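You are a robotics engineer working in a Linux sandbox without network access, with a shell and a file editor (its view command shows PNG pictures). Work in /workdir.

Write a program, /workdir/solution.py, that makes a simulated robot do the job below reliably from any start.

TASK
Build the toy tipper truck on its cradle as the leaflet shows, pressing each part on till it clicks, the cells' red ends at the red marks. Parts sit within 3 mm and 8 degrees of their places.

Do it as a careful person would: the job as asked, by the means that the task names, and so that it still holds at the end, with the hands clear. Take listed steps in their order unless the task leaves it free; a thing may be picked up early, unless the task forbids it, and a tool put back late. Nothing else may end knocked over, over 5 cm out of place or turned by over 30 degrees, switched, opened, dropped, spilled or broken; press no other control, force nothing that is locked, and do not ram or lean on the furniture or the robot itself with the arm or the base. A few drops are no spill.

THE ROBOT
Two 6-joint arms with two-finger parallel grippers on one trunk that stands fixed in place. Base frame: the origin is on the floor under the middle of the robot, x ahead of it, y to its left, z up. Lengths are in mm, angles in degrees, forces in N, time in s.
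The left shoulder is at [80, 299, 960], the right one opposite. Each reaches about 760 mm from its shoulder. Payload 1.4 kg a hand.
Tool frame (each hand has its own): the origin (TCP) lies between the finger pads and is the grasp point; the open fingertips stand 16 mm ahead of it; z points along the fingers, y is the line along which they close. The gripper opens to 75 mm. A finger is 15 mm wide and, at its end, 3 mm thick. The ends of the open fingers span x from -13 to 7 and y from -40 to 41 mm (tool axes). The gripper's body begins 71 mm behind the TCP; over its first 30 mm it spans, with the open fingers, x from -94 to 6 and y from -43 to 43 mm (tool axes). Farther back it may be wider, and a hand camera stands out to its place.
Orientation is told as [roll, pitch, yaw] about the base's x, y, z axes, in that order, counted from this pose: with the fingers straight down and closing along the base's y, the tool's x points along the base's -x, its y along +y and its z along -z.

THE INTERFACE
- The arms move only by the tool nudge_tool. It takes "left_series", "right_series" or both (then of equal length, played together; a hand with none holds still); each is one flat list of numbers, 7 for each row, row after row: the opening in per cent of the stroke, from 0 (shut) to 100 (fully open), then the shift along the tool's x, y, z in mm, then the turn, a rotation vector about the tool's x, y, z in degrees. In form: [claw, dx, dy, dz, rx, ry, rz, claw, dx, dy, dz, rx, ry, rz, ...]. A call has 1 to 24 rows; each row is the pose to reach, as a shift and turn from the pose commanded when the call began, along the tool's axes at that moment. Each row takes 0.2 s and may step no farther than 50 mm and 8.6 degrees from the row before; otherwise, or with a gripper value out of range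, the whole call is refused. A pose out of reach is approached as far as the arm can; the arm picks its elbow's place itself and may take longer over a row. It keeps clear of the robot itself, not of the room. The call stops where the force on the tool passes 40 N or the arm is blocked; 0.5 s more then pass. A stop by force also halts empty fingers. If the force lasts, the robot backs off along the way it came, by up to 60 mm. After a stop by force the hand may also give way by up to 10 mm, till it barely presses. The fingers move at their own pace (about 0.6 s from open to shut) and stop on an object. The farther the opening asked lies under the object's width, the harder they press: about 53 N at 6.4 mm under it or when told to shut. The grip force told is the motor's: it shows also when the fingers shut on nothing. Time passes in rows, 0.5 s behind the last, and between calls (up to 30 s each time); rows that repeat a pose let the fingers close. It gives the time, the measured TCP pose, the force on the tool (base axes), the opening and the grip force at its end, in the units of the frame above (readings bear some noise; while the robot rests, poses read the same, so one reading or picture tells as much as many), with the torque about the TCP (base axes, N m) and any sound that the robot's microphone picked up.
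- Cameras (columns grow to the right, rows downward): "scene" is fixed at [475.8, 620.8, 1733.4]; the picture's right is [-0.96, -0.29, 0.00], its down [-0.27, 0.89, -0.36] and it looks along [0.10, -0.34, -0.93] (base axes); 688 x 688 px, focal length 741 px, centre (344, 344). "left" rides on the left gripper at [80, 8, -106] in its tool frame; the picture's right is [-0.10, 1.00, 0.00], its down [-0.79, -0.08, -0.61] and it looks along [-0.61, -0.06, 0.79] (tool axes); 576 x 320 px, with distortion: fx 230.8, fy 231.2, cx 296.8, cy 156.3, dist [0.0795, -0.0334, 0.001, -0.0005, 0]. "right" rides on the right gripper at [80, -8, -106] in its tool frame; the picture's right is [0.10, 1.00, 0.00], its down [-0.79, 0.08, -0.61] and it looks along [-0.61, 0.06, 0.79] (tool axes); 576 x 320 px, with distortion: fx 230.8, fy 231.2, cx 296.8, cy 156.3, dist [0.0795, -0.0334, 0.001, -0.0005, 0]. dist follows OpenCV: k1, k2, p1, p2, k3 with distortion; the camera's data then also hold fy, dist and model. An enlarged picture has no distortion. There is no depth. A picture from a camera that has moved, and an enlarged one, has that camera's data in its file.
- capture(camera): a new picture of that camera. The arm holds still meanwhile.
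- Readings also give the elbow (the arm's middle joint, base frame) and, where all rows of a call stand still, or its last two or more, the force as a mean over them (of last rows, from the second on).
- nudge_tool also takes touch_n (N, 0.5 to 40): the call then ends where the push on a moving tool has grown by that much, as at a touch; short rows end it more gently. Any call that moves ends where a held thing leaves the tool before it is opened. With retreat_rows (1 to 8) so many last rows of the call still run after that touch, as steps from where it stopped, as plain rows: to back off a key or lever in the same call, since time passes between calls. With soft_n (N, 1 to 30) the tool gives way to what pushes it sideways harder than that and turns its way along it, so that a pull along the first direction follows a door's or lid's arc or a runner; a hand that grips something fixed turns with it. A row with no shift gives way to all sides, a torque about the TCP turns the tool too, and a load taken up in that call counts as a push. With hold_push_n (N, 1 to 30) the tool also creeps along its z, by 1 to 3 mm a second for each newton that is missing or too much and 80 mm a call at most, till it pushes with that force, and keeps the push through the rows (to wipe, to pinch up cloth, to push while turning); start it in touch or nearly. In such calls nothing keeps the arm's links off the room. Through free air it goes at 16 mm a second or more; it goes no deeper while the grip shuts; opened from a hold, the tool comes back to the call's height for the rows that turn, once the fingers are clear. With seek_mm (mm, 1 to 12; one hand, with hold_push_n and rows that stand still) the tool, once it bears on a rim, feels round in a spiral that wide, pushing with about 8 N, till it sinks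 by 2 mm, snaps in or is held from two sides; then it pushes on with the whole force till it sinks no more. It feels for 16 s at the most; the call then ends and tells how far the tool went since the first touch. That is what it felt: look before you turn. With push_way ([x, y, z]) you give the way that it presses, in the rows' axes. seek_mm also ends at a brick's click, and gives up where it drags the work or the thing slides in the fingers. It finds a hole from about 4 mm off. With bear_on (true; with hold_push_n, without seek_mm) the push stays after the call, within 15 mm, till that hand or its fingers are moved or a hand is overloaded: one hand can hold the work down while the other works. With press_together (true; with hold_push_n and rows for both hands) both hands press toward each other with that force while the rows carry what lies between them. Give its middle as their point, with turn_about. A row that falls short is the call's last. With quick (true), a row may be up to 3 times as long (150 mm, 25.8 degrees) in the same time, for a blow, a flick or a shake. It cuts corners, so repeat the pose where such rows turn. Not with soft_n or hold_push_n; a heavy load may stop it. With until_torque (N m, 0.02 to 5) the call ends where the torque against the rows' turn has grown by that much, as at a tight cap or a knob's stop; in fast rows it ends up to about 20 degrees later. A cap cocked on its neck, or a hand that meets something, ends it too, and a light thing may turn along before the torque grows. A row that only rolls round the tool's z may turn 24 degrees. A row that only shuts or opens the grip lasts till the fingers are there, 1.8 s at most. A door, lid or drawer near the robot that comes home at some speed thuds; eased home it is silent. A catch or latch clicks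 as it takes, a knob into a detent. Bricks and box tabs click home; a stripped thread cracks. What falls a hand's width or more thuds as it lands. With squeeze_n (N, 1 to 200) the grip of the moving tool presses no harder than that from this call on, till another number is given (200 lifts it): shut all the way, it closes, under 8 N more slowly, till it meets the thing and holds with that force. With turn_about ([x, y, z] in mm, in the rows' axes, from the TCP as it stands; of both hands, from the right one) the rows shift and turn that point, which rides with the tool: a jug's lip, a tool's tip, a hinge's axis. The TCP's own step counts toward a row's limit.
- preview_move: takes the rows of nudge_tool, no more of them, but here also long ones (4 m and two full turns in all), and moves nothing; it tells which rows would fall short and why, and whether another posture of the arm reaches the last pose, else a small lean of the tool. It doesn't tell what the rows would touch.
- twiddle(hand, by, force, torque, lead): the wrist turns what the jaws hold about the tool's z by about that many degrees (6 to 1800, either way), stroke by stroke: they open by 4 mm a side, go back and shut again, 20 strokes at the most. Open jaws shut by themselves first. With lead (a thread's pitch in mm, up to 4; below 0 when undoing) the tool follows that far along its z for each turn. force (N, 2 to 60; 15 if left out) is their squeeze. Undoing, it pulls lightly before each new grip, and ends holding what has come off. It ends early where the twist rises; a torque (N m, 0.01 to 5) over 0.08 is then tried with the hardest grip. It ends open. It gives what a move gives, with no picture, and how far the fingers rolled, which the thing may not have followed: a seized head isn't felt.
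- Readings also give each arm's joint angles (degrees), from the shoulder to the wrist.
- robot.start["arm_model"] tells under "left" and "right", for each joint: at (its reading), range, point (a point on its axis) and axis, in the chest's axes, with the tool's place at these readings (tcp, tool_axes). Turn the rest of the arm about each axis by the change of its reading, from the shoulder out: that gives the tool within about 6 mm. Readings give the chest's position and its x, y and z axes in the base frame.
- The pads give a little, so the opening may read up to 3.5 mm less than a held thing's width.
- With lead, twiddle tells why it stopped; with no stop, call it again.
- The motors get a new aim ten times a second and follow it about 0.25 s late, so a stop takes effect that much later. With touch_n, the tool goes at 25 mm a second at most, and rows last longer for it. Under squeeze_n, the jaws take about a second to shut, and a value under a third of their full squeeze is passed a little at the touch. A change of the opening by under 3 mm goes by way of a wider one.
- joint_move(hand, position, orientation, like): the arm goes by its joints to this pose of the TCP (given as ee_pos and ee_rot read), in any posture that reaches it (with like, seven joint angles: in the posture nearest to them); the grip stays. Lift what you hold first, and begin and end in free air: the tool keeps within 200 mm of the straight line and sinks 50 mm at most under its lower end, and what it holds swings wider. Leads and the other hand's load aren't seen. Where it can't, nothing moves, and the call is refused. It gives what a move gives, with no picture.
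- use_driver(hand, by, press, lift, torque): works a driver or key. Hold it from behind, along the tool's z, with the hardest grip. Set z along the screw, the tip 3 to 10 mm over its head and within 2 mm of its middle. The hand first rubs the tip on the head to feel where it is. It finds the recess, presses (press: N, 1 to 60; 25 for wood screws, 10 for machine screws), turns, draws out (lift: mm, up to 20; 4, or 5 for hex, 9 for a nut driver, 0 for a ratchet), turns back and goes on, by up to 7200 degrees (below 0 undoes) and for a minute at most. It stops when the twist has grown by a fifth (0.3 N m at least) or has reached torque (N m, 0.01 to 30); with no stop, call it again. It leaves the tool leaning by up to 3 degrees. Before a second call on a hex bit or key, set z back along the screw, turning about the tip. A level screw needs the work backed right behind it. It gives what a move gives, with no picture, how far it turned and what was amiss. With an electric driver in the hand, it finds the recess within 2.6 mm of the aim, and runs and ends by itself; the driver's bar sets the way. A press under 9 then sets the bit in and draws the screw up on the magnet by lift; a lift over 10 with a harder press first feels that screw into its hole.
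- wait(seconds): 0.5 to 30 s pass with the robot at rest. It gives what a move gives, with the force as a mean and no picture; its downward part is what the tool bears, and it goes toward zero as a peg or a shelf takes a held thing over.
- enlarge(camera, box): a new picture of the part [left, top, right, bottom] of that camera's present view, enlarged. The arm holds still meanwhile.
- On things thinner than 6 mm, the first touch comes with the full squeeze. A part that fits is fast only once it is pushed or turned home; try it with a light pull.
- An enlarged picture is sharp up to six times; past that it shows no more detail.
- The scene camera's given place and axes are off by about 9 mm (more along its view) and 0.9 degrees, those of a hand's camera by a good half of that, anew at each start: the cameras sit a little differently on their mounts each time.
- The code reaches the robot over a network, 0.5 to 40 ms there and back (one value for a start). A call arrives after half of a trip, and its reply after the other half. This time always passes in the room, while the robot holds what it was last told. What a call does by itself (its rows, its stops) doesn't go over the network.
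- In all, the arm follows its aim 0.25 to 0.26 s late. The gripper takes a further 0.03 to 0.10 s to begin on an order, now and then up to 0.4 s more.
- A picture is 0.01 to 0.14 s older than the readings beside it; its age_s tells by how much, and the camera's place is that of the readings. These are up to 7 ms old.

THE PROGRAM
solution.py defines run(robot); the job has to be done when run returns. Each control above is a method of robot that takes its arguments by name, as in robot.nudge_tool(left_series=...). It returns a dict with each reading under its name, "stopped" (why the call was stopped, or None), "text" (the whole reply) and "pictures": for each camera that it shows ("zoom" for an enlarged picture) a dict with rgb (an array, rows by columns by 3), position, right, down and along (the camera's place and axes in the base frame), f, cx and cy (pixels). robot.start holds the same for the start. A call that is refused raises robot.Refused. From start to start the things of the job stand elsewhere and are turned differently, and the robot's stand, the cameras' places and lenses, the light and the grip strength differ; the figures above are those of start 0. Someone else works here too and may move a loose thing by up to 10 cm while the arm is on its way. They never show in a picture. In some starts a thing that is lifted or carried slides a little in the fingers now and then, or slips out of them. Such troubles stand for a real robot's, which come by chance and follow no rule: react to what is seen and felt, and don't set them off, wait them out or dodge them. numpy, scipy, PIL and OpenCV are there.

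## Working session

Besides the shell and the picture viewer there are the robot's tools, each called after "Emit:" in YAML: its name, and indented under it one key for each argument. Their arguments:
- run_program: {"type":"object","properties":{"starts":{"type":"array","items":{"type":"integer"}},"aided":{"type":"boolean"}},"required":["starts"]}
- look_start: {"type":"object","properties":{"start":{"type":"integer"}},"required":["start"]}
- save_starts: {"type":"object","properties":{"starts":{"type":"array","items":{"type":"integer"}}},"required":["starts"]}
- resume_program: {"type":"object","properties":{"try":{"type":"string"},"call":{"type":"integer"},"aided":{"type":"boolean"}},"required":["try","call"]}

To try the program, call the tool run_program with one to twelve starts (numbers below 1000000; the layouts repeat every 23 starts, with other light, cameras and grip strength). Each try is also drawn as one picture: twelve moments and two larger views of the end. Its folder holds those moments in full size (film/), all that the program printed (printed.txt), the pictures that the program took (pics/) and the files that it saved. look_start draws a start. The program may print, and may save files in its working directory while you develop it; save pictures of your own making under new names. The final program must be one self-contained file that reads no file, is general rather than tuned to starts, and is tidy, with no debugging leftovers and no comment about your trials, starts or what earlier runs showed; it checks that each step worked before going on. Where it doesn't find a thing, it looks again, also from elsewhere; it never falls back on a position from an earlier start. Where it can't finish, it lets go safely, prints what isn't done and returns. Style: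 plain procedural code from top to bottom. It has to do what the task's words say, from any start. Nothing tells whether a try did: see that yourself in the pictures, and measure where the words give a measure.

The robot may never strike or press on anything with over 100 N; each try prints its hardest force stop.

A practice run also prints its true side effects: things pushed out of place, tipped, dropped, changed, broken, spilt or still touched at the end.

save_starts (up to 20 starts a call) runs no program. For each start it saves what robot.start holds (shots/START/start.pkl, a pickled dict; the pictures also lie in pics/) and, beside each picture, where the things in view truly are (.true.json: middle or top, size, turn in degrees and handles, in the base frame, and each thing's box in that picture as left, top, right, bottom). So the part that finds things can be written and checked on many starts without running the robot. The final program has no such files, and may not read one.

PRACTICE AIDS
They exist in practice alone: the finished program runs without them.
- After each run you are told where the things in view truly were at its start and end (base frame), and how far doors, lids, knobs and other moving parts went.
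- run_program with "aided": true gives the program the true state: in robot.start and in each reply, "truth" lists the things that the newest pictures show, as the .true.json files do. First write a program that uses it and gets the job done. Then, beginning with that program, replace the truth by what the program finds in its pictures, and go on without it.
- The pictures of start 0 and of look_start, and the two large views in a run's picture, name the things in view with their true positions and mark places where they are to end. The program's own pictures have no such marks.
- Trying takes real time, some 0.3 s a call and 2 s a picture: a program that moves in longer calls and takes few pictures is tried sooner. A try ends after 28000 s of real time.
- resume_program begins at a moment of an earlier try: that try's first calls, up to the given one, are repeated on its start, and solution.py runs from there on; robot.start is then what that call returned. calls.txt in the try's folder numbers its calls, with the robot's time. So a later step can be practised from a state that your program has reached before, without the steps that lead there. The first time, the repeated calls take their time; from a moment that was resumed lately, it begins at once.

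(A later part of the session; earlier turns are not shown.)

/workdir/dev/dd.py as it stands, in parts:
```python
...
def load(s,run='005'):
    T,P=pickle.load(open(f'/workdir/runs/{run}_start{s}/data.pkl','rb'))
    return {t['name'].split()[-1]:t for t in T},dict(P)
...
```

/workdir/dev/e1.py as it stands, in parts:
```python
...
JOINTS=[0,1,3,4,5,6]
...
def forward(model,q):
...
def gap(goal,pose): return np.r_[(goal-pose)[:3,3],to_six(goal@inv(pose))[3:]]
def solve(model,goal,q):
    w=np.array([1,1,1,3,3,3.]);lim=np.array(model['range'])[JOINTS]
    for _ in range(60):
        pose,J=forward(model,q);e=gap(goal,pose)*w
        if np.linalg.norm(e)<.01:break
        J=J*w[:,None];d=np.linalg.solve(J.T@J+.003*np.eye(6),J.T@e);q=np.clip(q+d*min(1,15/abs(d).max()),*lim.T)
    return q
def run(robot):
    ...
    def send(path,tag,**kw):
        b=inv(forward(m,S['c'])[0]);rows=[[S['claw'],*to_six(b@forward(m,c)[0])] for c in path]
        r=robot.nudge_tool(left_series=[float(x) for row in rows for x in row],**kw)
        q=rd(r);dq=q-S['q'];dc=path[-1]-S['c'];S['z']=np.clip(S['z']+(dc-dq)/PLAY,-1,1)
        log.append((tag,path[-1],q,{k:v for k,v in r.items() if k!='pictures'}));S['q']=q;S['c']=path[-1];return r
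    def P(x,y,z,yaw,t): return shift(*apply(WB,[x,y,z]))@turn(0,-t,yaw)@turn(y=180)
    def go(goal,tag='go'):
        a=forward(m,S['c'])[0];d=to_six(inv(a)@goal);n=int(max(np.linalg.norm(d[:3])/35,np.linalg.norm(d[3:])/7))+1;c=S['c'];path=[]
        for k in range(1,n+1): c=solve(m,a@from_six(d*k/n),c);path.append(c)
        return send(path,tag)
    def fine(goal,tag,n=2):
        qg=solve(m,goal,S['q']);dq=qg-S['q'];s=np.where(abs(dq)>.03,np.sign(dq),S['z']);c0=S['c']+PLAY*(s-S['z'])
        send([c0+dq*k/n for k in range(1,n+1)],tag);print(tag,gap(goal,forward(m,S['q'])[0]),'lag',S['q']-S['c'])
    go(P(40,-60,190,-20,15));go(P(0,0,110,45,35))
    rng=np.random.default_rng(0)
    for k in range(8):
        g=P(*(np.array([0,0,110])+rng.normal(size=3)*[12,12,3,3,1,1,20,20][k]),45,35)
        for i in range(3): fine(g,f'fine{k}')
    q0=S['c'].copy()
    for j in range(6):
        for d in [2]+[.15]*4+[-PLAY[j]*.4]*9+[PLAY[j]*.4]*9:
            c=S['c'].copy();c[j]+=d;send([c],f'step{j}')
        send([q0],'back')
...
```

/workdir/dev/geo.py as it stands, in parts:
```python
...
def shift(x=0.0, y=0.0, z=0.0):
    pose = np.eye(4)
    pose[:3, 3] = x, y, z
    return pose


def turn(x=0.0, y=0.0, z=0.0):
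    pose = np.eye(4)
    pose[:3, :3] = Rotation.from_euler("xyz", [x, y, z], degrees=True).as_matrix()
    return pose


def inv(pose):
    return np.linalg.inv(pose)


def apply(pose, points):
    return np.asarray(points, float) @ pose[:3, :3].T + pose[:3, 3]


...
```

Emit:
run_program:
  starts: [0]

```text
start 0: the program ran to its end; ended at 155 s after 186 calls; force stops 0; side effects: none; picture: runs/007_start0/film.png
truly, at the start (base frame, mm): truck chassis middle [546.0, 263.0, 765.0], turned -135.0 degrees; drive gearbox middle [512.0, 330.0, 759.0], turned -40.0 degrees; front axle middle [423.0, 254.0, 755.0], turned -51.0 degrees; truck wheel middle [439.0, 73.0, 776.0], turned -135.0 degrees; truck wheel middle [382.0, 17.0, 776.0], turned -135.0 degrees; truck wheel middle [482.0, 30.0, 776.0], turned -135.0 degrees; truck wheel middle [425.0, -26.0, 776.0], turned -135.0 degrees; pen cell middle [365.0, 169.0, 761.0], turned -135.0 degrees; pen cell middle [393.0, 142.0, 761.0], turned -135.0 degrees; battery cover middle [600.0, 417.0, 758.0], turned -133.0 degrees; truck cab middle [681.0, 368.0, 776.0], turned -128.0 degrees; roof beacon middle [770.0, 439.0, 756.0], turned -136.0 degrees; tipper bed middle [786.0, 354.0, 769.0], turned -135.0 degrees
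truly, at the end (base frame, mm): truck chassis middle [546.0, 263.0, 765.0], turned -135.0 degrees; drive gearbox middle [512.0, 330.0, 759.0], turned -40.0 degrees; front axle middle [423.0, 254.0, 755.0], turned -51.0 degrees; truck wheel middle [439.0, 73.0, 776.0], turned -135.0 degrees; truck wheel middle [382.0, 17.0, 776.0], turned -135.0 degrees; truck wheel middle [482.0, 30.0, 776.0], turned -135.0 degrees; truck wheel middle [425.0, -26.0, 776.0], turned -135.0 degrees; pen cell middle [365.0, 169.0, 761.0], turned -135.0 degrees; pen cell middle [393.0, 142.0, 761.0], turned -135.0 degrees; battery cover middle [600.0, 417.0, 758.0], turned -133.0 degrees; truck cab middle [681.0, 368.0, 776.0], turned -128.0 degrees; roof beacon middle [770.0, 439.0, 756.0], turned -136.0 degrees; tipper bed middle [786.0, 354.0, 769.0], turned -135.0 degrees; truck leaflet middle [748.0, 79.0, 881.0], turned -136.0 degrees; toy motor middle [788.0, -67.0, 758.0], turned -151.0 degrees; toy motor middle [750.0, -111.0, 758.0], turned 32.0 degrees
e5 [-1.07 -1.2   2.58 -0.04  0.38 -0.23] lag [ 0.15 -0.84  0.41 -0.57 -0.27 -0.19]
fine6 [-0.48 -0.56 -3.37  0.2   0.49  0.14] lag [-0.33 -4.75  7.69 -4.49 -0.54 -0.54]
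fine6 [ 6.22 -1.96  9.33 -0.57 -1.41 -0.17] lag [-0.28 -8.32 16.81 -8.34 -0.43 -0.27]
fine6 [ 6.42 -3.66 11.13 -0.18 -0.75 -0.06] lag [  0.01 -15.98  34.61 -17.68   0.05   0.21]
fine7 [-34.43  11.38 -22.37   0.46   2.05  -0.32] lag [-0.39  1.35 -0.22 -0.27 -0.19 -0.33]
fine7 [ 0.67  0.28 -2.17 -0.26  0.03  0.29] lag [-0.26  1.07 -0.14 -0.13  0.35  0.  ]
fine7 [-3.03  0.48 -3.77  0.19  0.62 -0.4 ] lag [ 0.08 -0.6  -0.23  0.39  0.49 -0.14]
60 [-0.64  3.18 70.3 ] [0.0, 0.0, 0.0] [-0.01, 0.01, 0.01] [ 0.11 -1.16  0.14 -0.18  0.09  0.04] None
50 [-0.42  2.26 60.5 ] [-0.5, 0.9, 0.8] [-0.03, 0.01, -0.01] [ 0.08 -1.35  0.43 -0.15  0.03 -0.08] None
45 [-0.64  2.33 56.2 ] [-0.8, -0.4, 2.5] [0.03, 0.03, 0.02] [ 0.07 -1.25  0.06  0.22  0.08 -0.03] None
40 [-0.64  2.47 55.9 ] [-2.1, -0.4, 4.8] [-0.01, 0.06, 0.01] [ 0.09 -1.48 -0.59  1.15  0.11 -0.08] None
35 [-0.71  2.4  55.7 ] [-1.9, -1.2, 7.2] [0.0, 0.08, 0.07] [ 0.08 -1.9  -0.86  1.77  0.06 -0.37] None
30 [-0.71  2.4  55.4 ] [-3.9, -0.8, 8.7] [-0.04, 0.07, 0.0] [ 0.22 -2.49 -0.67  1.98  0.55 -0.44] None
25 [-0.49  2.47 55.2 ] [-3.1, -0.3, 8.7] [0.0, 0.05, -0.01] [ 0.31 -2.94 -0.85  2.58  0.77 -0.46] None
20 [-0.49  2.47 55.  ] [-2.5, -1.7, 10.8] [-0.02, 0.09, 0.02] [ 0.38 -3.39 -1.03  3.14  0.97 -0.69] None
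10 [-0.42  2.69 54.4 ] [-6.4, -0.1, 11.8] [0.02, 0.07, 0.07] [ 0.43 -4.22 -1.57  4.52  1.1  -0.72] None
0 [-0.14  2.83 53.9 ] [-7.8, -0.9, 13.8] [0.01, 0.05, 0.08] [ 0.59 -5.25 -1.65  5.54  1.52 -0.96] None
-10 [ 0.14  3.25 53.1 ] [-10.1, -0.9, 18.2] [-0.03, 0.12, 0.1] [ 0.89 -6.07 -2.    6.74  2.37 -1.1 ] None
clock: 153.8
left_ee_pos: [603.2, 172.9, 801.1]
left_ee_rot: [0.6, -37.6, 43.6]
left_wrist_force: [-10.1, -0.9, 18.2]
left_wrist_torque: [-0.03, 0.12, 0.1]
left_width: 0.2
left_grip_force: 40.4
left_joint angles: [19.4, 62.9, 0.0, 52.4, 46.1, 123.3, 57.6]
left_elbow: [300.6, 214.3, 1080.3]
right_ee_pos: [272.3, -17.7, 982.7]
right_ee_rot: [0.5, 0.0, 0.1]
right_wrist_force: [0.2, -0.5, -0.5]
right_wrist_torque: [-0.02, 0.01, -0.01]
right_width: 75.1
right_grip_force: 0.0
right_joint angles: [47.6, 24.2, 0.0, 74.5, 80.9, 89.7, 47.6]
right_elbow: [144.0, -206.5, 1199.9]
left joints allow a turn about the tool's z of: [180.0, -60.0]
chest position: [-0.7, 0.0, 960.0]
chest axes: [[1.0, 0.0, 0.0006], [0.0, 1.0, 0.0001], [-0.0006, -0.0001, 1.0]]
```

```bash
cd /workdir/dev && head -24 ../runs/007_start0/printed.txt; python3 - <<'E'
import pickle,numpy as np
np.set_printoptions(suppress=True,precision=2,linewidth=250)
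log,m=pickle.load(open('../runs/007_start0/data.pkl','rb'))
for j in range(6):
    L=[l for l in log if l[0]==f'step{j}'];c=np.array([l[1] for l in L]);q=np.array([l[2] for l in L])
    print(j,'c',c[:,j]-c[0,j]);print(' lag',q[:,j]-c[:,j]);print('  oth',np.ptp(q,axis=0))
for l in log:
    if l[0] in('wait','back'):print(l[0],l[2]-l[1])
E
```

```text
fine0 [-1.49  0.95  0.89  0.14 -0.14 -0.1 ] lag [-0.27 -0.03 -0.75  0.39 -0.56 -0.23]
fine0 [ 1.71 -0.05  3.38 -0.48 -0.33  0.3 ] lag [-0.12  0.95  0.27 -0.18 -0.27  0.11]
fine0 [ 0.91 -1.35  2.09 -0.35 -0.35 -0.24] lag [ 0.2  -0.76  0.2  -0.08  0.42 -0.23]
fine1 [ 0.67  0.55  2.14 -0.34 -0.47  0.2 ] lag [ 0.35  1.72 -1.54  1.03  0.56  0.26]
fine1 [ 0.97 -1.35  0.54  0.32  0.03 -0.33] lag [ 0.17  1.16 -0.4   0.46  0.33 -0.14]
fine1 [ 1.67  0.25 -0.46 -0.05 -0.19  0.09] lag [-0.07 -0.81  0.15  0.16 -0.16  0.39]
fine2 [ 0.24 -0.68  2.39  0.19  0.05 -0.19] lag [-0.25 -1.09  1.21 -0.68 -0.29 -0.25]
fine2 [-0.56  1.12 -0.21 -0.16 -0.3   0.17] lag [-0.14 -0.08 -0.84  0.65 -0.26  0.31]
fine2 [-0.06 -0.78  3.09  0.39 -0.04 -0.13] lag [ 0.06  0.91  0.18 -0.23  0.03 -0.34]
fine3 [ 1.36 -0.99  0.72 -0.09 -0.37 -0.23] lag [ 0.2   1.24  0.18  0.28 -0.27  0.6 ]
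fine3 [ 1.36  0.81  0.02 -0.12 -0.12  0.29] lag [-0.11  0.85 -0.1   0.34 -0.24  0.41]
fine3 [-0.24 -0.99 -0.48 -0.13  0.01 -0.06] lag [ 0.18 -0.94  0.23 -0.15 -0.12 -0.25]
fine4 [ 1.39  0.8   2.65  0.12 -0.59  0.17] lag [-0.22 -0.58  0.06  0.15  0.08 -0.31]
fine4 [ 0.49 -2.5   3.75  0.14 -0.14 -0.3 ] lag [-0.03  0.98  0.46 -0.26 -0.46 -0.23]
fine4 [-0.61  0.5  -1.45 -0.07  0.07  0.3 ] lag [-0.21 -0.91  0.08 -0.13 -0.45  0.17]
fine5 [-0.17  0.1   3.38 -0.12 -0.12 -0.01] lag [-0.22  1.6  -0.68  0.38 -0.37 -0.29]
fine5 [-1.47  2.2  -7.02  0.32  0.6   0.16] lag [-0.09  1.3  -0.45  0.29  0.13 -0.28]
fine5 [-1.07 -1.2   2.58 -0.04  0.38 -0.23] lag [ 0.15 -0.84  0.41 -0.57 -0.27 -0.19]
fine6 [-0.48 -0.56 -3.37  0.2   0.49  0.14] lag [-0.33 -4.75  7.69 -4.49 -0.54 -0.54]
fine6 [ 6.22 -1.96  9.33 -0.57 -1.41 -0.17] lag [-0.28 -8.32 16.81 -8.34 -0.43 -0.27]
fine6 [ 6.42 -3.66 11.13 -0.18 -0.75 -0.06] lag [  0.01 -15.98  34.61 -17.68   0.05   0.21]
fine7 [-34.43  11.38 -22.37   0.46   2.05  -0.32] lag [-0.39  1.35 -0.22 -0.27 -0.19 -0.33]
fine7 [ 0.67  0.28 -2.17 -0.26  0.03  0.29] lag [-0.26  1.07 -0.14 -0.13  0.35  0.  ]
fine7 [-3.03  0.48 -3.77  0.19  0.62 -0.4 ] lag [ 0.08 -0.6  -0.23  0.39  0.49 -0.14]
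0 c [ 0.    0.15  0.3   0.45  0.6   0.5   0.4   0.3   0.2   0.1  -0.   -0.1  -0.2  -0.3  -0.2  -0.1  -0.    0.1   0.2   0.3   0.4   0.5   0.6 ]
 lag [-0.35 -0.14 -0.22 -0.22 -0.25 -0.17 -0.09 -0.01 -0.03  0.06  0.06  0.09  0.14  0.11  0.02 -0.06 -0.04 -0.12 -0.15 -0.22 -0.23 -0.26 -0.22]
  oth [0.73 0.26 0.98 0.71 0.29 0.3 ]
1 c [ 0.    0.15  0.3   0.45  0.6   0.16 -0.28 -0.72 -1.16 -1.6  -2.04 -2.48 -2.92 -3.36 -2.92 -2.48 -2.04 -1.6  -1.16 -0.72 -0.28  0.16  0.6 ]
 lag [-1.15 -1.22 -1.19 -1.01 -1.05 -0.29  0.02  0.48  0.9   1.07  0.93  0.94  0.85  0.94  0.59  0.18 -0.3  -0.72 -0.49 -1.05 -0.81 -0.87 -0.84]
  oth [0.2  2.29 0.7  0.8  0.3  0.23]
2 c [ 0.    0.15  0.3   0.45  0.6   0.36  0.12 -0.12 -0.36 -0.6  -0.84 -1.08 -1.32 -1.56 -1.32 -1.08 -0.84 -0.6  -0.36 -0.12  0.12  0.36  0.6 ]
 lag [-0.84  0.25 -0.29 -0.46 -0.71 -0.46 -0.05  0.33  0.18  0.08 -0.04 -0.    0.25  0.4   0.47  0.2  -0.08  0.12 -0.23 -0.4  -0.36 -0.36 -0.67]
  oth [0.21 0.75 1.56 0.75 0.25 0.14]
3 c [ 0.    0.15  0.3   0.45  0.6   0.42  0.24  0.06 -0.12 -0.3  -0.48 -0.66 -0.84 -1.02 -0.84 -0.66 -0.48 -0.3  -0.12  0.06  0.24  0.42  0.6 ]
 lag [-0.14 -0.06 -0.41  0.11 -0.19  0.11  0.11  0.25  0.48  0.48  0.53  0.2   0.51  0.72  0.43  0.22 -0.15  0.05 -0.09  0.13  0.05 -0.48  0.49]
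  oth [0.14 0.24 1.19 1.72 0.12 0.19]
4 c [ 0.    0.15  0.3   0.45  0.6   0.46  0.32  0.18  0.04 -0.1  -0.24 -0.38 -0.52 -0.66 -0.52 -0.38 -0.24 -0.1   0.04  0.18  0.32  0.46  0.6 ]
 lag [-0.37 -0.61 -0.65 -0.72 -0.87 -0.73 -0.59 -0.46 -0.32 -0.14 -0.    0.1   0.25  0.19  0.05 -0.1  -0.21 -0.01 -0.2  -0.31 -0.42 -0.36 -0.51]
  oth [0.11 0.15 0.65 0.87 0.58 0.16]
5 c [ 0.    0.15  0.3   0.45  0.6   0.44  0.28  0.12 -0.04 -0.2  -0.36 -0.52 -0.68 -0.84 -0.68 -0.52 -0.36 -0.2  -0.04  0.12  0.28  0.44  0.6 ]
 lag [-0.51 -0.28 -0.36 -0.23 -0.38 -0.22 -0.06  0.03  0.25 -0.14  0.05  0.22  0.01  0.12 -0.04 -0.14 -0.36 -0.52 -0.15 -0.31 -0.47 -0.44 -0.5 ]
  oth [0.15 0.22 0.91 0.72 0.26 0.94]
back [ 0.11 -0.42  0.12  0.14  0.16 -0.21]
back [ 0.09  1.38 -0.29  0.53 -0.14  0.11]
back [ 0.1   0.53 -0.39  0.43 -0.07  0.07]
back [ 0.04  0.51 -0.18  0.31 -0.04  0.06]
back [-0.09  0.37 -0.74  0.66  0.26 -0.14]
back [-0.01  0.37 -0.48  0.6   0.01  0.44]
wait [ 0.01  0.25 -0.28  0.37  0.06  0.38]
wait [ 0.02  0.29 -0.4   0.45  0.06  0.39]
wait [ 0.01  0.35 -0.53  0.51  0.06  0.38]
```

```bash
cd /workdir/dev && cat geo.py e1.py > e1x.py && python3 - <<'E'
from e1x import *
np.set_printoptions(suppress=True,precision=2,linewidth=250)
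log,m=pickle.load(open('../runs/007_start0/data.pkl','rb'))
E=[]
for l in log:
    r=l[3];q=np.array(r['left_joint angles'])[JOINTS];T=shift(*r['left_ee_pos'])@turn(*r['left_ee_rot'])@turn(y=180)
    E.append(gap(T,forward(m,q)[0]))
    if l[0] in('step1','wait','fine5','fine6'):print(l[0],r['clock'],q,q-l[1],r['left_ee_pos'],r['left_ee_rot'],r['chest position'],r['chest axes'][0][2])
E=np.array(E);print(E.mean(0),E.std(0))
print(m)
E
```

```text
fine5 20.2 [ 18.4  61.7  41.8  59.2 120.9  58.5] [-0.22  1.61 -0.7   0.35 -0.4  -0.34] [601.3, 176.1, 854.3] [0.2, -35.0, 44.9] [-0.2, 0.1, 960.0] 0.0
fine5 21.2 [ 18.5  61.1  40.7  60.2 120.8  58.6] [-0.09  1.38 -0.6   0.45  0.2  -0.22] [602.6, 174.0, 864.7] [-0.8, -35.2, 45.3] [-0.2, 0.1, 960.0] 0.0
fine5 22.1 [ 18.3  61.2  42.7  58.5 121.1  58.6] [ 0.18 -0.72  0.2  -0.35 -0.2  -0.2 ] [602.2, 177.4, 855.1] [-0.3, -35.3, 45.4] [-0.2, 0.1, 960.0] 0.0
fine6 23.1 [ 20.1  72.3  20.   70.8 121.3  60.4] [-0.38 -4.23  6.72 -3.94 -0.54 -0.49] [610.4, 155.3, 858.8] [-0.6, -35.2, 45.2] [-0.2, 0.1, 960.0] 0.0
fine6 24.1 [ 20.3  72.2  22.8  70.3 121.5  60.8] [-0.27 -8.23 16.76 -8.36 -0.43 -0.32] [603.7, 156.7, 846.1] [1.7, -34.4, 44.2] [-0.2, 0.1, 960.0] 0.0
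fine6 25.0 [ 20.1  68.   31.6  64.8 121.3  60.5] [  0.03 -16.    34.67 -17.7    0.07   0.18] [603.5, 158.4, 844.3] [0.8, -34.6, 44.6] [-0.2, 0.1, 960.0] 0.0
step1 46.4 [ 20.5  54.6  54.9  55.1 121.3  61.3] [ 0.03 -1.14  0.06 -0.16  0.17 -0.24] [573.6, 164.7, 854.8] [0.5, -34.5, 45.0] [-0.2, 0.1, 960.0] 0.0
step1 47.2 [ 20.5  54.7  54.9  55.1 121.3  61.3] [ 0.03 -1.19  0.06 -0.16  0.17 -0.24] [573.5, 164.8, 853.3] [0.6, -34.5, 44.9] [-0.2, 0.1, 960.0] 0.0
step1 48.0 [ 20.5  54.9  55.2  55.  121.3  61.3] [ 0.03 -1.14  0.36 -0.26  0.17 -0.24] [572.3, 165.4, 850.3] [1.0, -34.3, 44.7] [-0.2, 0.1, 960.0] 0.0
step1 48.7 [ 20.5  55.2  55.2  54.9 121.3  61.4] [ 0.03 -0.99  0.36 -0.36  0.17 -0.14] [572.3, 165.0, 848.4] [1.2, -34.3, 44.6] [-0.2, 0.1, 960.0] 0.0
step1 49.5 [ 20.5  55.3  55.2  54.9 121.3  61.3] [ 0.03 -1.04  0.36 -0.36  0.17 -0.24] [572.1, 165.4, 847.2] [1.3, -34.2, 44.6] [-0.2, 0.1, 960.0] 0.0
step1 50.2 [ 20.5  55.7  54.5  55.7 121.3  61.3] [ 0.03 -0.2  -0.34  0.44  0.17 -0.24] [571.3, 165.4, 846.6] [1.8, -34.0, 44.2] [-0.2, 0.1, 960.0] 0.0
step1 50.9 [ 20.5  55.6  54.5  55.5 121.2  61.5] [ 0.03  0.14 -0.34  0.24  0.07 -0.04] [571.8, 165.1, 847.2] [1.4, -34.0, 44.6] [-0.2, 0.1, 960.0] 0.0
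step1 51.6 [ 20.5  55.5  54.9  55.1 121.2  61.5] [ 0.03  0.48  0.06 -0.16  0.07 -0.04] [572.3, 164.9, 846.4] [1.3, -34.1, 44.6] [-0.2, 0.1, 960.0] 0.0
step1 52.4 [ 20.5  55.5  54.9  55.4 121.2  61.5] [ 0.03  0.92  0.06  0.14  0.07 -0.04] [571.0, 165.0, 846.5] [1.6, -33.9, 44.4] [-0.2, 0.1, 960.0] 0.0
step1 53.1 [ 20.5  55.3  54.8  55.5 121.2  61.5] [ 0.03  1.16 -0.04  0.24  0.07 -0.04] [571.2, 165.4, 848.3] [1.4, -34.0, 44.6] [-0.2, 0.1, 960.0] 0.0
step1 53.9 [ 20.5  54.7  54.8  55.3 121.2  61.5] [ 0.03  1.   -0.04  0.04  0.07 -0.04] [573.1, 164.8, 854.0] [0.6, -34.4, 45.0] [-0.2, 0.1, 960.0] 0.0
step1 54.6 [ 20.5  54.2  54.7  55.4 121.1  61.5] [ 0.03  0.94 -0.14  0.14 -0.03 -0.04] [574.1, 164.6, 858.6] [0.0, -34.5, 45.4] [-0.2, 0.1, 960.0] 0.0
step1 55.3 [ 20.4  53.7  54.9  55.2 121.1  61.5] [-0.07  0.88  0.06 -0.06 -0.03 -0.04] [574.7, 164.8, 861.7] [-0.5, -34.7, 45.7] [-0.2, 0.1, 960.0] 0.0
step1 56.1 [ 20.5  53.3  55.   55.2 121.1  61.5] [ 0.03  0.92  0.16 -0.06 -0.03 -0.04] [575.1, 164.2, 864.6] [-0.9, -34.8, 45.9] [-0.2, 0.1, 960.0] 0.0
step1 56.8 [ 20.4  53.3  55.   55.1 121.1  61.5] [-0.07  0.48  0.16 -0.16 -0.03 -0.04] [575.4, 164.6, 864.7] [-0.9, -34.8, 46.0] [-0.2, 0.1, 960.0] 0.0
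step1 57.5 [ 20.4  53.4  55.   55.2 121.1  61.5] [-0.07  0.14  0.16 -0.06 -0.03 -0.04] [575.3, 164.7, 864.7] [-0.8, -34.8, 45.9] [-0.2, 0.1, 960.0] 0.0
step1 58.2 [ 20.4  53.3  55.   54.9 121.1  61.5] [-0.07 -0.4   0.16 -0.36 -0.03 -0.04] [576.1, 163.9, 864.9] [-1.1, -34.9, 46.0] [-0.2, 0.1, 960.0] 0.0
step1 59.0 [ 20.5  53.4  55.   55.1 121.1  61.5] [ 0.03 -0.74  0.16 -0.16 -0.03 -0.04] [575.2, 163.7, 864.6] [-0.9, -34.8, 45.9] [-0.2, 0.1, 960.0] 0.0
step1 59.7 [ 20.5  54.   54.8  55.4 121.1  61.5] [ 0.03 -0.58 -0.04  0.14 -0.03 -0.04] [574.5, 164.4, 860.0] [-0.2, -34.5, 45.5] [-0.2, 0.1, 960.0] 0.0
step1 60.5 [ 20.5  54.   55.2  54.8 121.1  61.5] [ 0.03 -1.02  0.36 -0.46 -0.03 -0.04] [574.6, 163.6, 858.5] [-0.4, -34.6, 45.5] [-0.2, 0.1, 960.0] 0.0
step1 61.2 [ 20.5  54.6  55.   55.  121.1  61.5] [ 0.03 -0.86  0.16 -0.26 -0.03 -0.04] [573.4, 164.3, 853.4] [0.4, -34.3, 45.1] [-0.2, 0.1, 960.0] 0.0
step1 61.9 [ 20.6  55.1  55.1  55.1 121.   61.5] [ 0.13 -0.8   0.26 -0.16 -0.13 -0.04] [572.1, 163.7, 849.3] [0.9, -34.1, 44.7] [-0.2, 0.1, 960.0] 0.0
step1 62.7 [ 20.5  55.5  55.1  55.2 121.   61.5] [ 0.03 -0.84  0.26 -0.06 -0.13 -0.04] [570.6, 164.8, 845.1] [1.6, -33.8, 44.4] [-0.2, 0.1, 960.0] 0.0
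wait 137.7 [ 20.5  54.1  54.4  55.8 121.2  61.9] [ 0.03  0.36 -0.44  0.54  0.07  0.36] [574.4, 164.4, 861.1] [-0.4, -34.6, 46.0] [-0.2, 0.1, 960.0] 0.0
wait 141.2 [ 20.5  54.1  54.3  55.8 121.2  61.9] [ 0.03  0.36 -0.54  0.54  0.07  0.36] [574.5, 164.3, 861.3] [-0.4, -34.6, 46.0] [-0.2, 0.1, 960.0] 0.0
wait 144.7 [ 20.5  54.1  54.3  55.8 121.2  61.9] [ 0.03  0.36 -0.54  0.54  0.07  0.36] [574.7, 164.3, 861.4] [-0.4, -34.6, 46.0] [-0.2, 0.1, 960.0] 0.0
[ 0.01  0.01 -0.09  0.    0.   -0.  ] [0.23 0.29 0.32 0.05 0.05 0.05]
{'at': [3.29, -2.44, 0.0, 96.31, 86.22, 90.31, 3.29], 'range': [[-148.0, 173.0], [-88.0, 118.0], [0.0, 0.0], [2.0, 175.0], [-88.0, 88.0], [2.0, 178.0], [-118.0, 118.0]], 'point': [[60.0, 300.0, -40.9], [80.0, 298.8, 0.0], [80.0, 298.8, 0.0], [68.7, 299.5, 263.8], [316.8, 285.2, 307.1], [356.1, 283.0, 233.0], [316.6, 285.4, 197.8]], 'axis': [[0.0, 0.0, -1.0], [0.0574, 0.9984, 0.0], [0.0, 0.0, 0.0], [0.0574, 0.9984, 0.0], [0.0574, 0.9984, 0.0], [0.9984, -0.0574, -0.0016], [0.0013, -0.0055, 1.0]], 'slides': [False, False, False, False, False, False, False], 'tcp': [272.5, 286.2, 66.9], 'tool_axes': [[-1.0, 0.0, 0.0013], [0.0, 1.0, 0.0055], [-0.0013, 0.0055, -1.0]], 'tool': array([[ -1.  ,   0.  ,  -0.  , 272.5 ],
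       [ -0.  ,   1.  ,   0.01, 286.2 ],
       [  0.  ,   0.01,  -1.  ,  66.9 ],
       [  0.  ,   0.  ,   0.  ,   1.  ]])}
```

```bash
cd /workdir/dev && python3 - <<'E'
s=open('e1.py').read()
s=s[:s.index("    rng=np.random")]+'''
    go(P(30,0,100,45,35));rng=np.random.default_rng(0)
    for i in range(6): send([S['c']],'zero')
    for i in range(10): send([S['c']+rng.normal(size=6)*.001],'tiny')
    for i in range(10): send([S['c']+[0,(-1)**i*.3,0,0,0,0]],'j2')
    for i in range(10): send([S['c']+[0,(-1)**i*.3,0,0,0,0]]*4,'j2hold')
    def line(a,b,n,tag,hold=0):
        c=S['c'];path=[]
        for k in range(1,n+1): c=solve(m,P(*(np.array(a)+(np.array(b)-a)*k/n),45,35),c);path.append(c)
        send(path+path[-1:]*hold,tag)
    for n,hold in((2,0),(2,4),(8,0),(20,0)):
        for i in range(4):
            line([30,0,100],[30,0,130],2,'up');line([30,0,130],[30,0,100],n,f'down{n}_{hold}',hold)
    for i in range(15): line([30,0,100-i],[30,0,99-i],1,'inch')
    pickle.dump((log,m),open('data.pkl','wb'))
    for l in log:
        r=l[3];q=np.array(r['left_joint angles'])[JOINTS]
        if l[0]!='up':print(l[0],r['clock'],q-l[1],apply(inv(WB),r['left_ee_pos']),r['left_ee_rot'])
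'''
open('e2.py','w').write(s)
E
cat geo.py e2.py > ../solution.py
```

```text
(no output)
```

Emit:
run_program:
  starts: [0]

```text
start 0: the program ran to its end; ended at 102 s after 86 calls; force stops 0; side effects: none; picture: runs/008_start0/film.png
truly, at the start (base frame, mm): truck chassis middle [546.0, 263.0, 765.0], turned -135.0 degrees; drive gearbox middle [512.0, 330.0, 759.0], turned -40.0 degrees; front axle middle [423.0, 254.0, 755.0], turned -51.0 degrees; truck wheel middle [439.0, 73.0, 776.0], turned -135.0 degrees; truck wheel middle [382.0, 17.0, 776.0], turned -135.0 degrees; truck wheel middle [482.0, 30.0, 776.0], turned -135.0 degrees; truck wheel middle [425.0, -26.0, 776.0], turned -135.0 degrees; pen cell middle [365.0, 169.0, 761.0], turned -135.0 degrees; pen cell middle [393.0, 142.0, 761.0], turned -135.0 degrees; battery cover middle [600.0, 417.0, 758.0], turned -133.0 degrees; truck cab middle [681.0, 368.0, 776.0], turned -128.0 degrees; roof beacon middle [770.0, 439.0, 756.0], turned -136.0 degrees; tipper bed middle [786.0, 354.0, 769.0], turned -135.0 degrees
truly, at the end (base frame, mm): truck chassis middle [546.0, 263.0, 765.0], turned -135.0 degrees; drive gearbox middle [512.0, 330.0, 759.0], turned -40.0 degrees; front axle middle [423.0, 254.0, 755.0], turned -51.0 degrees; truck wheel middle [439.0, 73.0, 776.0], turned -135.0 degrees; truck wheel middle [382.0, 17.0, 776.0], turned -135.0 degrees; truck wheel middle [482.0, 30.0, 776.0], turned -135.0 degrees; truck wheel middle [425.0, -26.0, 776.0], turned -135.0 degrees; pen cell middle [365.0, 169.0, 761.0], turned -135.0 degrees; pen cell middle [393.0, 142.0, 761.0], turned -135.0 degrees; battery cover middle [600.0, 417.0, 758.0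], turned -133.0 degrees; truck cab middle [681.0, 368.0, 776.0], turned -128.0 degrees; roof beacon middle [770.0, 439.0, 756.0], turned -136.0 degrees; tipper bed middle [786.0, 354.0, 769.0], turned -135.0 degrees; truck leaflet middle [748.0, 79.0, 881.0], turned -136.0 degrees; toy motor middle [788.0, -67.0, 758.0], turned -151.0 degrees; toy motor middle [750.0, -111.0, 758.0], turned 32.0 degrees
0.  ] [ 29.84   0.85 100.5 ] [0.2, -34.6, 44.9]
down2_4 48.4 [ 0.03  0.56 -0.59  0.55 -0.33 -0.  ] [31.54 -0.14 97.3 ] [0.4, -34.5, 44.7]
down2_4 51.1 [-0.07  0.46 -0.79  0.55 -0.33 -0.  ] [29.77  0.35 99.3 ] [0.1, -34.6, 45.0]
down2_4 53.8 [-0.07  0.46 -1.29  0.85 -0.33 -0.  ] [ 30.26   1.41 101.6 ] [-0.1, -34.7, 45.0]
down2_4 56.5 [ 0.03  0.36 -0.89  0.55 -0.33 -0.  ] [ 30.48   1.48 100.7 ] [-0.1, -34.7, 45.0]
down8_0 59.7 [-0.07  0.36 -0.99  0.85 -0.33 -0.  ] [ 30.19   0.64 101.  ] [0.0, -34.6, 45.0]
down8_0 62.8 [-0.07  0.36 -0.99  0.65 -0.33 -0.  ] [ 30.19   1.2  100.8 ] [-0.1, -34.7, 45.1]
down8_0 66.0 [ 0.03  0.36 -0.59  0.55 -0.33 -0.  ] [30.69 -0.   99.  ] [0.1, -34.6, 44.9]
down8_0 69.1 [-0.07  0.26 -0.89  0.85 -0.33 -0.  ] [ 30.48   0.49 100.9 ] [0.1, -34.6, 44.9]
down20_0 74.7 [ 0.03  0.26 -0.69  0.65 -0.33 -0.  ] [ 30.9    0.64 100.8 ] [0.0, -34.7, 44.9]
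down20_0 80.2 [ 0.03  0.26 -0.49  0.55 -0.33  0.1 ] [30.9   0.21 99.8 ] [0.1, -34.6, 44.9]
down20_0 85.7 [ 0.03  0.16 -0.99  0.85 -0.33 -0.  ] [ 30.62   1.2  103.1 ] [-0.2, -34.8, 45.1]
down20_0 91.2 [ 0.03  0.16 -1.09  0.85 -0.23 -0.  ] [ 30.26   1.41 103.4 ] [-0.2, -34.8, 45.1]
inch 91.9 [-0.07  0.03 -0.66  0.65 -0.23 -0.  ] [ 30.19   0.64 101.4 ] [-0.2, -34.8, 45.1]
inch 92.7 [ 0.03  0.1  -0.72  0.65 -0.23  0.1 ] [ 30.33   1.06 100.4 ] [-0.2, -34.8, 45.1]
inch 93.4 [ 0.03  0.06 -0.89  0.85 -0.23  0.1 ] [ 30.83   1.27 100.3 ] [-0.2, -34.8, 45.0]
inch 94.1 [ 0.03  0.03 -1.05  0.94 -0.23  0.1 ] [ 30.55   1.41 100.1 ] [-0.3, -34.8, 45.1]
inch 94.9 [ 0.03 -0.01 -1.21  0.94 -0.23  0.1 ] [ 30.48   2.05 100.2 ] [-0.4, -34.9, 45.2]
inch 95.6 [ 0.03 -0.04 -0.57  0.64 -0.23  0.1 ] [31.32  0.49 96.8 ] [-0.1, -34.7, 45.0]
inch 96.3 [ 0.03 -0.08 -0.73  0.83 -0.23  0.1 ] [30.97  0.42 96.9 ] [-0.1, -34.8, 45.0]
inch 97.1 [ 0.13 -0.12 -0.88  0.93 -0.23  0.1 ] [31.4   1.56 96.6 ] [-0.3, -34.8, 45.0]
inch 97.8 [ 0.03 -0.16 -0.94  0.72 -0.23  0.1 ] [30.62  2.05 96.7 ] [-0.6, -34.9, 45.3]
inch 98.5 [ 0.03 -0.2  -0.79  0.71 -0.23  0.1 ] [30.62  1.63 95.3 ] [-0.5, -34.9, 45.2]
inch 99.3 [ 0.03 -0.24 -0.34  0.5  -0.23  0.1 ] [30.9   0.64 92.5 ] [-0.2, -34.8, 45.1]
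inch 100.0 [ 0.03 -0.29 -0.48  0.59 -0.23  0.1 ] [30.97  1.13 92.5 ] [-0.4, -34.8, 45.1]
inch 100.8 [ 0.03 -0.33 -0.63  0.78 -0.23  0.1 ] [30.97  1.41 92.5 ] [-0.4, -34.9, 45.2]
inch 101.5 [ 0.03 -0.37 -0.07  0.37 -0.23  0.1 ] [31.32  0.35 89.3 ] [-0.2, -34.8, 45.1]
inch 102.2 [ 0.03 -0.42 -0.22  0.56 -0.23  0.1 ] [30.9   0.07 88.9 ] [-0.2, -34.8, 45.1]
```

```bash
cd /workdir && head -58 runs/008_start0/printed.txt
```

```text
go 2.4 [-0.33 -1.12  1.18 -0.46  0.25  0.15] [ 37.97 -63.29 194.  ] [0.3, -15.4, -19.5]
go 5.0 [-0.17 -0.63  0.22  0.18 -0.18 -0.14] [ -0.49  -1.06 114.2 ] [-0.3, -34.9, 45.1]
go 5.8 [-0.07  1.16 -0.49  0.35 -0.43 -0.3 ] [31.11 -1.56 90.9 ] [1.2, -34.2, 44.0]
zero 6.5 [-0.07  1.16 -0.49  0.35 -0.43 -0.3 ] [31.11 -1.56 90.9 ] [1.2, -34.2, 44.0]
zero 7.3 [-0.07  1.16 -0.49  0.35 -0.43 -0.3 ] [31.11 -1.56 91.  ] [1.2, -34.2, 44.0]
zero 8.0 [-0.07  1.16 -0.49  0.35 -0.43 -0.3 ] [31.11 -1.56 91.  ] [1.2, -34.2, 44.0]
zero 8.7 [-0.07  1.16 -0.49  0.35 -0.43 -0.3 ] [31.04 -1.63 91.  ] [1.2, -34.2, 44.0]
zero 9.5 [-0.07  1.16 -0.49  0.35 -0.43 -0.3 ] [31.04 -1.63 91.  ] [1.2, -34.2, 44.0]
zero 10.2 [-0.07  1.16 -0.39  0.35 -0.43 -0.3 ] [31.04 -1.63 91.1 ] [1.2, -34.2, 44.0]
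tiny 10.9 [-0.07  1.16 -0.39  0.35 -0.43 -0.3 ] [31.04 -1.63 91.1 ] [1.2, -34.2, 44.0]
tiny 11.7 [-0.07  1.16 -0.39  0.35 -0.43 -0.3 ] [31.11 -1.7  91.1 ] [1.2, -34.2, 44.0]
tiny 12.4 [-0.06  1.16 -0.39  0.35 -0.42 -0.3 ] [31.11 -1.7  91.1 ] [1.2, -34.2, 44.0]
tiny 13.1 [-0.06  1.16 -0.39  0.35 -0.42 -0.3 ] [31.11 -1.7  91.2 ] [1.2, -34.2, 44.0]
tiny 13.9 [-0.07  1.16 -0.39  0.35 -0.42 -0.3 ] [31.11 -1.7  91.2 ] [1.2, -34.2, 44.0]
tiny 14.6 [-0.06  1.16 -0.39  0.35 -0.42 -0.3 ] [31.11 -1.7  91.2 ] [1.2, -34.2, 44.0]
tiny 15.3 [-0.06  1.16 -0.39  0.35 -0.42 -0.3 ] [31.11 -1.7  91.2 ] [1.2, -34.2, 44.0]
tiny 16.1 [-0.07  1.16 -0.39  0.35 -0.42 -0.3 ] [31.11 -1.7  91.3 ] [1.2, -34.2, 44.0]
tiny 16.8 [-0.07  1.06 -0.39  0.35 -0.42 -0.31] [31.11 -1.7  91.3 ] [1.2, -34.2, 44.0]
tiny 17.5 [-0.07  1.06 -0.39  0.35 -0.42 -0.3 ] [31.11 -1.7  91.3 ] [1.2, -34.2, 44.0]
j2 18.3 [-0.07  0.76  0.01 -0.15 -0.42 -0.3 ] [30.83 -1.56 90.2 ] [1.1, -34.3, 44.1]
j2 19.0 [-0.17  1.06 -0.09  0.15 -0.42 -0.3 ] [30.83 -2.12 90.6 ] [1.2, -34.2, 44.1]
j2 19.7 [-0.07  0.66 -0.09 -0.15 -0.42 -0.3 ] [30.62 -1.06 91.1 ] [0.9, -34.3, 44.3]
j2 20.5 [-0.07  0.96 -0.09  0.35 -0.42 -0.2 ] [31.89 -2.19 91.1 ] [1.3, -34.1, 44.0]
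j2 21.2 [-0.07  0.66 -0.09 -0.05 -0.42 -0.2 ] [31.04 -1.34 91.2 ] [0.9, -34.3, 44.2]
j2 21.9 [-0.07  0.96 -0.19  0.45 -0.42 -0.2 ] [31.89 -2.33 91.4 ] [1.3, -34.1, 44.1]
j2 22.7 [-0.07  0.66 -0.09  0.05 -0.42 -0.2 ] [31.11 -1.27 91.6 ] [0.9, -34.3, 44.3]
j2 23.4 [-0.07  0.96 -0.49  0.45 -0.42 -0.2 ] [31.18 -1.2  92.8 ] [1.0, -34.3, 44.3]
j2 24.1 [-0.07  0.66 -0.19 -0.15 -0.42 -0.2 ] [30.83 -0.42 92.  ] [0.7, -34.4, 44.4]
j2 24.9 [-0.07  0.96 -0.19  0.15 -0.42 -0.2 ] [31.32 -1.2  92.  ] [0.9, -34.3, 44.2]
j2hold 26.2 [ 0.03  0.66  0.01  0.05 -0.42 -0.2 ] [31.54 -1.27 91.3 ] [0.9, -34.3, 44.2]
j2hold 27.5 [-0.07  0.96 -0.09  0.15 -0.42 -0.2 ] [31.47 -1.63 91.4 ] [1.0, -34.2, 44.2]
j2hold 28.9 [ 0.03  0.56  0.21 -0.25 -0.42 -0.1 ] [31.54 -1.27 90.8 ] [0.9, -34.3, 44.3]
j2hold 30.2 [-0.07  0.86  0.11  0.05 -0.42 -0.1 ] [31.82 -1.98 90.8 ] [1.1, -34.2, 44.2]
j2hold 31.5 [ 0.03  0.56  0.41 -0.25 -0.42 -0.1 ] [31.82 -1.56 90.2 ] [0.9, -34.3, 44.3]
j2hold 32.9 [ 0.03  0.86  0.21  0.25 -0.42 -0.1 ] [32.6 -2.9 90.5] [1.3, -34.1, 44.0]
j2hold 34.2 [ 0.03  0.56  0.21 -0.05 -0.42 -0.1 ] [32.24 -1.98 90.5 ] [1.0, -34.2, 44.2]
j2hold 35.5 [ 0.03  0.86  0.01  0.25 -0.32 -0.1 ] [32.1  -1.98 91.7 ] [1.1, -34.2, 44.2]
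j2hold 36.9 [-0.07  0.56  0.21 -0.15 -0.32 -0.1 ] [31.89 -1.63 90.9 ] [0.9, -34.3, 44.3]
j2hold 38.2 [-0.07  0.86  0.21  0.05 -0.32 -0.1 ] [31.89 -2.05 91.  ] [1.0, -34.3, 44.3]
down2_0 40.1 [ 0.03  0.76 -1.29  0.75 -0.33 -0.1 ] [30.41  1.27 98.9 ] [0.1, -34.6, 44.8]
down2_0 42.0 [ 0.13  0.76 -1.69  1.15 -0.33  0.1 ] [ 31.32   2.47 100.8 ] [0.0, -34.6, 44.9]
down2_0 43.9 [ 0.03  0.76 -1.09  0.95 -0.33 -0.  ] [30.9   0.07 97.7 ] [0.5, -34.4, 44.7]
down2_0 45.7 [-0.07  0.66 -1.39  1.05 -0.33 -0.  ] [ 29.84   0.85 100.5 ] [0.2, -34.6, 44.9]
down2_4 48.4 [ 0.03  0.56 -0.59  0.55 -0.33 -0.  ] [31.54 -0.14 97.3 ] [0.4, -34.5, 44.7]
down2_4 51.1 [-0.07  0.46 -0.79  0.55 -0.33 -0.  ] [29.77  0.35 99.3 ] [0.1, -34.6, 45.0]
down2_4 53.8 [-0.07  0.46 -1.29  0.85 -0.33 -0.  ] [ 30.26   1.41 101.6 ] [-0.1, -34.7, 45.0]
down2_4 56.5 [ 0.03  0.36 -0.89  0.55 -0.33 -0.  ] [ 30.48   1.48 100.7 ] [-0.1, -34.7, 45.0]
down8_0 59.7 [-0.07  0.36 -0.99  0.85 -0.33 -0.  ] [ 30.19   0.64 101.  ] [0.0, -34.6, 45.0]
down8_0 62.8 [-0.07  0.36 -0.99  0.65 -0.33 -0.  ] [ 30.19   1.2  100.8 ] [-0.1, -34.7, 45.1]
down8_0 66.0 [ 0.03  0.36 -0.59  0.55 -0.33 -0.  ] [30.69 -0.   99.  ] [0.1, -34.6, 44.9]
down8_0 69.1 [-0.07  0.26 -0.89  0.85 -0.33 -0.  ] [ 30.48   0.49 100.9 ] [0.1, -34.6, 44.9]
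down20_0 74.7 [ 0.03  0.26 -0.69  0.65 -0.33 -0.  ] [ 30.9    0.64 100.8 ] [0.0, -34.7, 44.9]
down20_0 80.2 [ 0.03  0.26 -0.49  0.55 -0.33  0.1 ] [30.9   0.21 99.8 ] [0.1, -34.6, 44.9]
down20_0 85.7 [ 0.03  0.16 -0.99  0.85 -0.33 -0.  ] [ 30.62   1.2  103.1 ] [-0.2, -34.8, 45.1]
down20_0 91.2 [ 0.03  0.16 -1.09  0.85 -0.23 -0.  ] [ 30.26   1.41 103.4 ] [-0.2, -34.8, 45.1]
inch 91.9 [-0.07  0.03 -0.66  0.65 -0.23 -0.  ] [ 30.19   0.64 101.4 ] [-0.2, -34.8, 45.1]
inch 92.7 [ 0.03  0.1  -0.72  0.65 -0.23  0.1 ] [ 30.33   1.06 100.4 ] [-0.2, -34.8, 45.1]
inch 93.4 [ 0.03  0.06 -0.89  0.85 -0.23  0.1 ] [ 30.83   1.27 100.3 ] [-0.2, -34.8, 45.0]
```

```bash
cd /workdir/dev && python3 - <<'E'
s=open('e1.py').read()
s=s[:s.index("    rng=np.random")]+'''
    for tilt,x in((70,-127),(55,-127)):
        go(P(-40,-20,170,45,50));go(P(x,0,150,45,tilt));go(P(x,0,125,45,tilt))
        for z in range(115,30,-7):
            r=go(P(x,0,z,45,tilt),'press');T=inv(WB)@forward(m,S['q'])[0];print(tilt,z,T[:3,3],apply(T,[70.3+3,12.5,-99]),r['left_wrist_force'],r['left_wrist_torque'],r['stopped'])
            if r['stopped'] or T[2,3]-z>24:break
        robot.enlarge(camera='scene',box=[230,170,480,420])
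        go(P(x,0,150,45,tilt))
'''
open('e3.py','w').write(s)
E
cat geo.py e3.py > ../solution.py
```

```text
(no output)
```

Emit:
run_program:
  starts: [0]

```text
start 0: the program ran to its end; ended at 30 s after 33 calls; force stops 0; side effects: none; picture: runs/009_start0/film.png
truly, at the start (base frame, mm): truck chassis middle [546.0, 263.0, 765.0], turned -135.0 degrees; drive gearbox middle [512.0, 330.0, 759.0], turned -40.0 degrees; front axle middle [423.0, 254.0, 755.0], turned -51.0 degrees; truck wheel middle [439.0, 73.0, 776.0], turned -135.0 degrees; truck wheel middle [382.0, 17.0, 776.0], turned -135.0 degrees; truck wheel middle [482.0, 30.0, 776.0], turned -135.0 degrees; truck wheel middle [425.0, -26.0, 776.0], turned -135.0 degrees; pen cell middle [365.0, 169.0, 761.0], turned -135.0 degrees; pen cell middle [393.0, 142.0, 761.0], turned -135.0 degrees; battery cover middle [600.0, 417.0, 758.0], turned -133.0 degrees; truck cab middle [681.0, 368.0, 776.0], turned -128.0 degrees; roof beacon middle [770.0, 439.0, 756.0], turned -136.0 degrees; tipper bed middle [786.0, 354.0, 769.0], turned -135.0 degrees
truly, at the end (base frame, mm): truck chassis middle [546.0, 263.0, 765.0], turned -135.0 degrees; drive gearbox middle [512.0, 330.0, 759.0], turned -40.0 degrees; front axle middle [423.0, 254.0, 755.0], turned -51.0 degrees; truck wheel middle [439.0, 73.0, 776.0], turned -135.0 degrees; truck wheel middle [382.0, 17.0, 776.0], turned -135.0 degrees; truck wheel middle [482.0, 30.0, 776.0], turned -135.0 degrees; truck wheel middle [425.0, -26.0, 776.0], turned -135.0 degrees; pen cell middle [365.0, 169.0, 761.0], turned -135.0 degrees; pen cell middle [393.0, 142.0, 761.0], turned -135.0 degrees; battery cover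 middle [600.0, 417.0, 758.0], turned -133.0 degrees; truck cab middle [681.0, 368.0, 776.0], turned -128.0 degrees; roof beacon middle [770.0, 439.0, 756.0], turned -136.0 degrees; tipper bed middle [786.0, 354.0, 769.0], turned -135.0 degrees; truck leaflet middle [748.0, 79.0, 881.0], turned -136.0 degrees; toy motor middle [788.0, -67.0, 758.0], turned -151.0 degrees; toy motor middle [800.0, -88.0, 758.0], turned 178.0 degrees
70 115 [-126.29    2.69  123.3 ] [-8.38 -9.87 87.67] [0.3, -0.4, 0.8] [0.02, -0.02, -0.02] None
70 108 [-126.29    3.11  117.1 ] [-8.42 -9.18 81.25] [0.5, 0.6, 1.3] [-0.01, 0.03, -0.04] None
70 101 [-125.79    2.33  108.7 ] [ -7.8  -10.19  73.32] [-1.8, 0.9, 0.3] [-0.06, 0.01, 0.0] None
70 94 [-126.22    3.04  103.1 ] [-8.35 -9.28 67.26] [0.2, -0.2, 0.4] [-0.01, 0.05, 0.0] None
70 87 [-126.5     3.46   96.3 ] [-8.63 -8.83 60.45] [0.0, -0.3, 0.0] [0.01, 0.01, -0.02] None
70 80 [-126.5    4.6   93.8] [-8.71 -7.71 57.68] [-1.6, 0.7, 3.6] [-0.23, 0.3, -0.1] None
70 73 [-127.14    4.95   94.  ] [-9.52 -7.77 57.47] [-3.1, -0.1, 5.6] [-0.38, 0.49, -0.1] None
70 66 [-127.56    7.07   95.  ] [-10.27  -6.11  57.61] [-1.3, 0.8, 4.1] [-0.31, 0.47, -0.24] None
55 115 [-126.57   -0.99  108.  ] [ -3.39 -13.27 105.45] [2.1, -0.2, -0.7] [0.02, 0.01, 0.02] None
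55 108 [-126.01    0.28  103.8 ] [ -2.85 -12.09 100.78] [4.4, -0.5, 0.2] [-0.01, 0.05, -0.01] None
55 101 [-127.07   -0.07  100.  ] [ -3.9  -12.27  96.72] [3.3, -1.5, 0.1] [-0.02, 0.01, -0.03] None
55 94 [-127.07   -0.07   94.3 ] [ -3.9  -12.23  90.79] [1.0, -0.9, 0.4] [0.0, 0.04, 0.0] None
55 87 [-127.7     0.85   92.6 ] [ -4.57 -11.44  88.56] [0.2, -0.7, 1.1] [0.04, 0.02, 0.03] None
55 80 [-128.2     1.77   90.5 ] [ -5.08 -10.49  85.95] [0.7, 0.3, -0.1] [0.01, 0.02, 0.02] None
55 73 [-128.06    1.77   83.7 ] [ -4.93 -10.49  79.15] [-1.2, -0.1, 0.3] [0.04, 0.03, -0.02] None
55 66 [-128.27    2.12   76.7 ] [-5.13 -9.96 72.16] [0.1, 0.0, 0.7] [0.01, 0.02, -0.01] None
55 59 [-128.2     2.33   68.9 ] [-5.06 -9.79 64.38] [-0.7, 0.0, 1.0] [-0.04, -0.03, -0.01] None
55 52 [-128.76    2.19   62.  ] [ -5.64 -10.1   57.46] [1.9, -0.7, -0.7] [0.02, 0.0, 0.01] None
55 45 [-128.13    2.97   55.8 ] [-5.01 -9.24 51.02] [1.1, -1.1, 0.8] [0.04, 0.0, -0.03] None
55 38 [-128.34    2.62   53.6 ] [-5.24 -9.9  49.06] [-0.2, -0.3, 3.0] [-0.4, 0.45, -0.08] None
55 31 [-127.77    5.02   53.4 ] [-4.8  -8.7  49.05] [1.6, -0.1, 3.8] [-0.51, 0.54, -0.15] None
```

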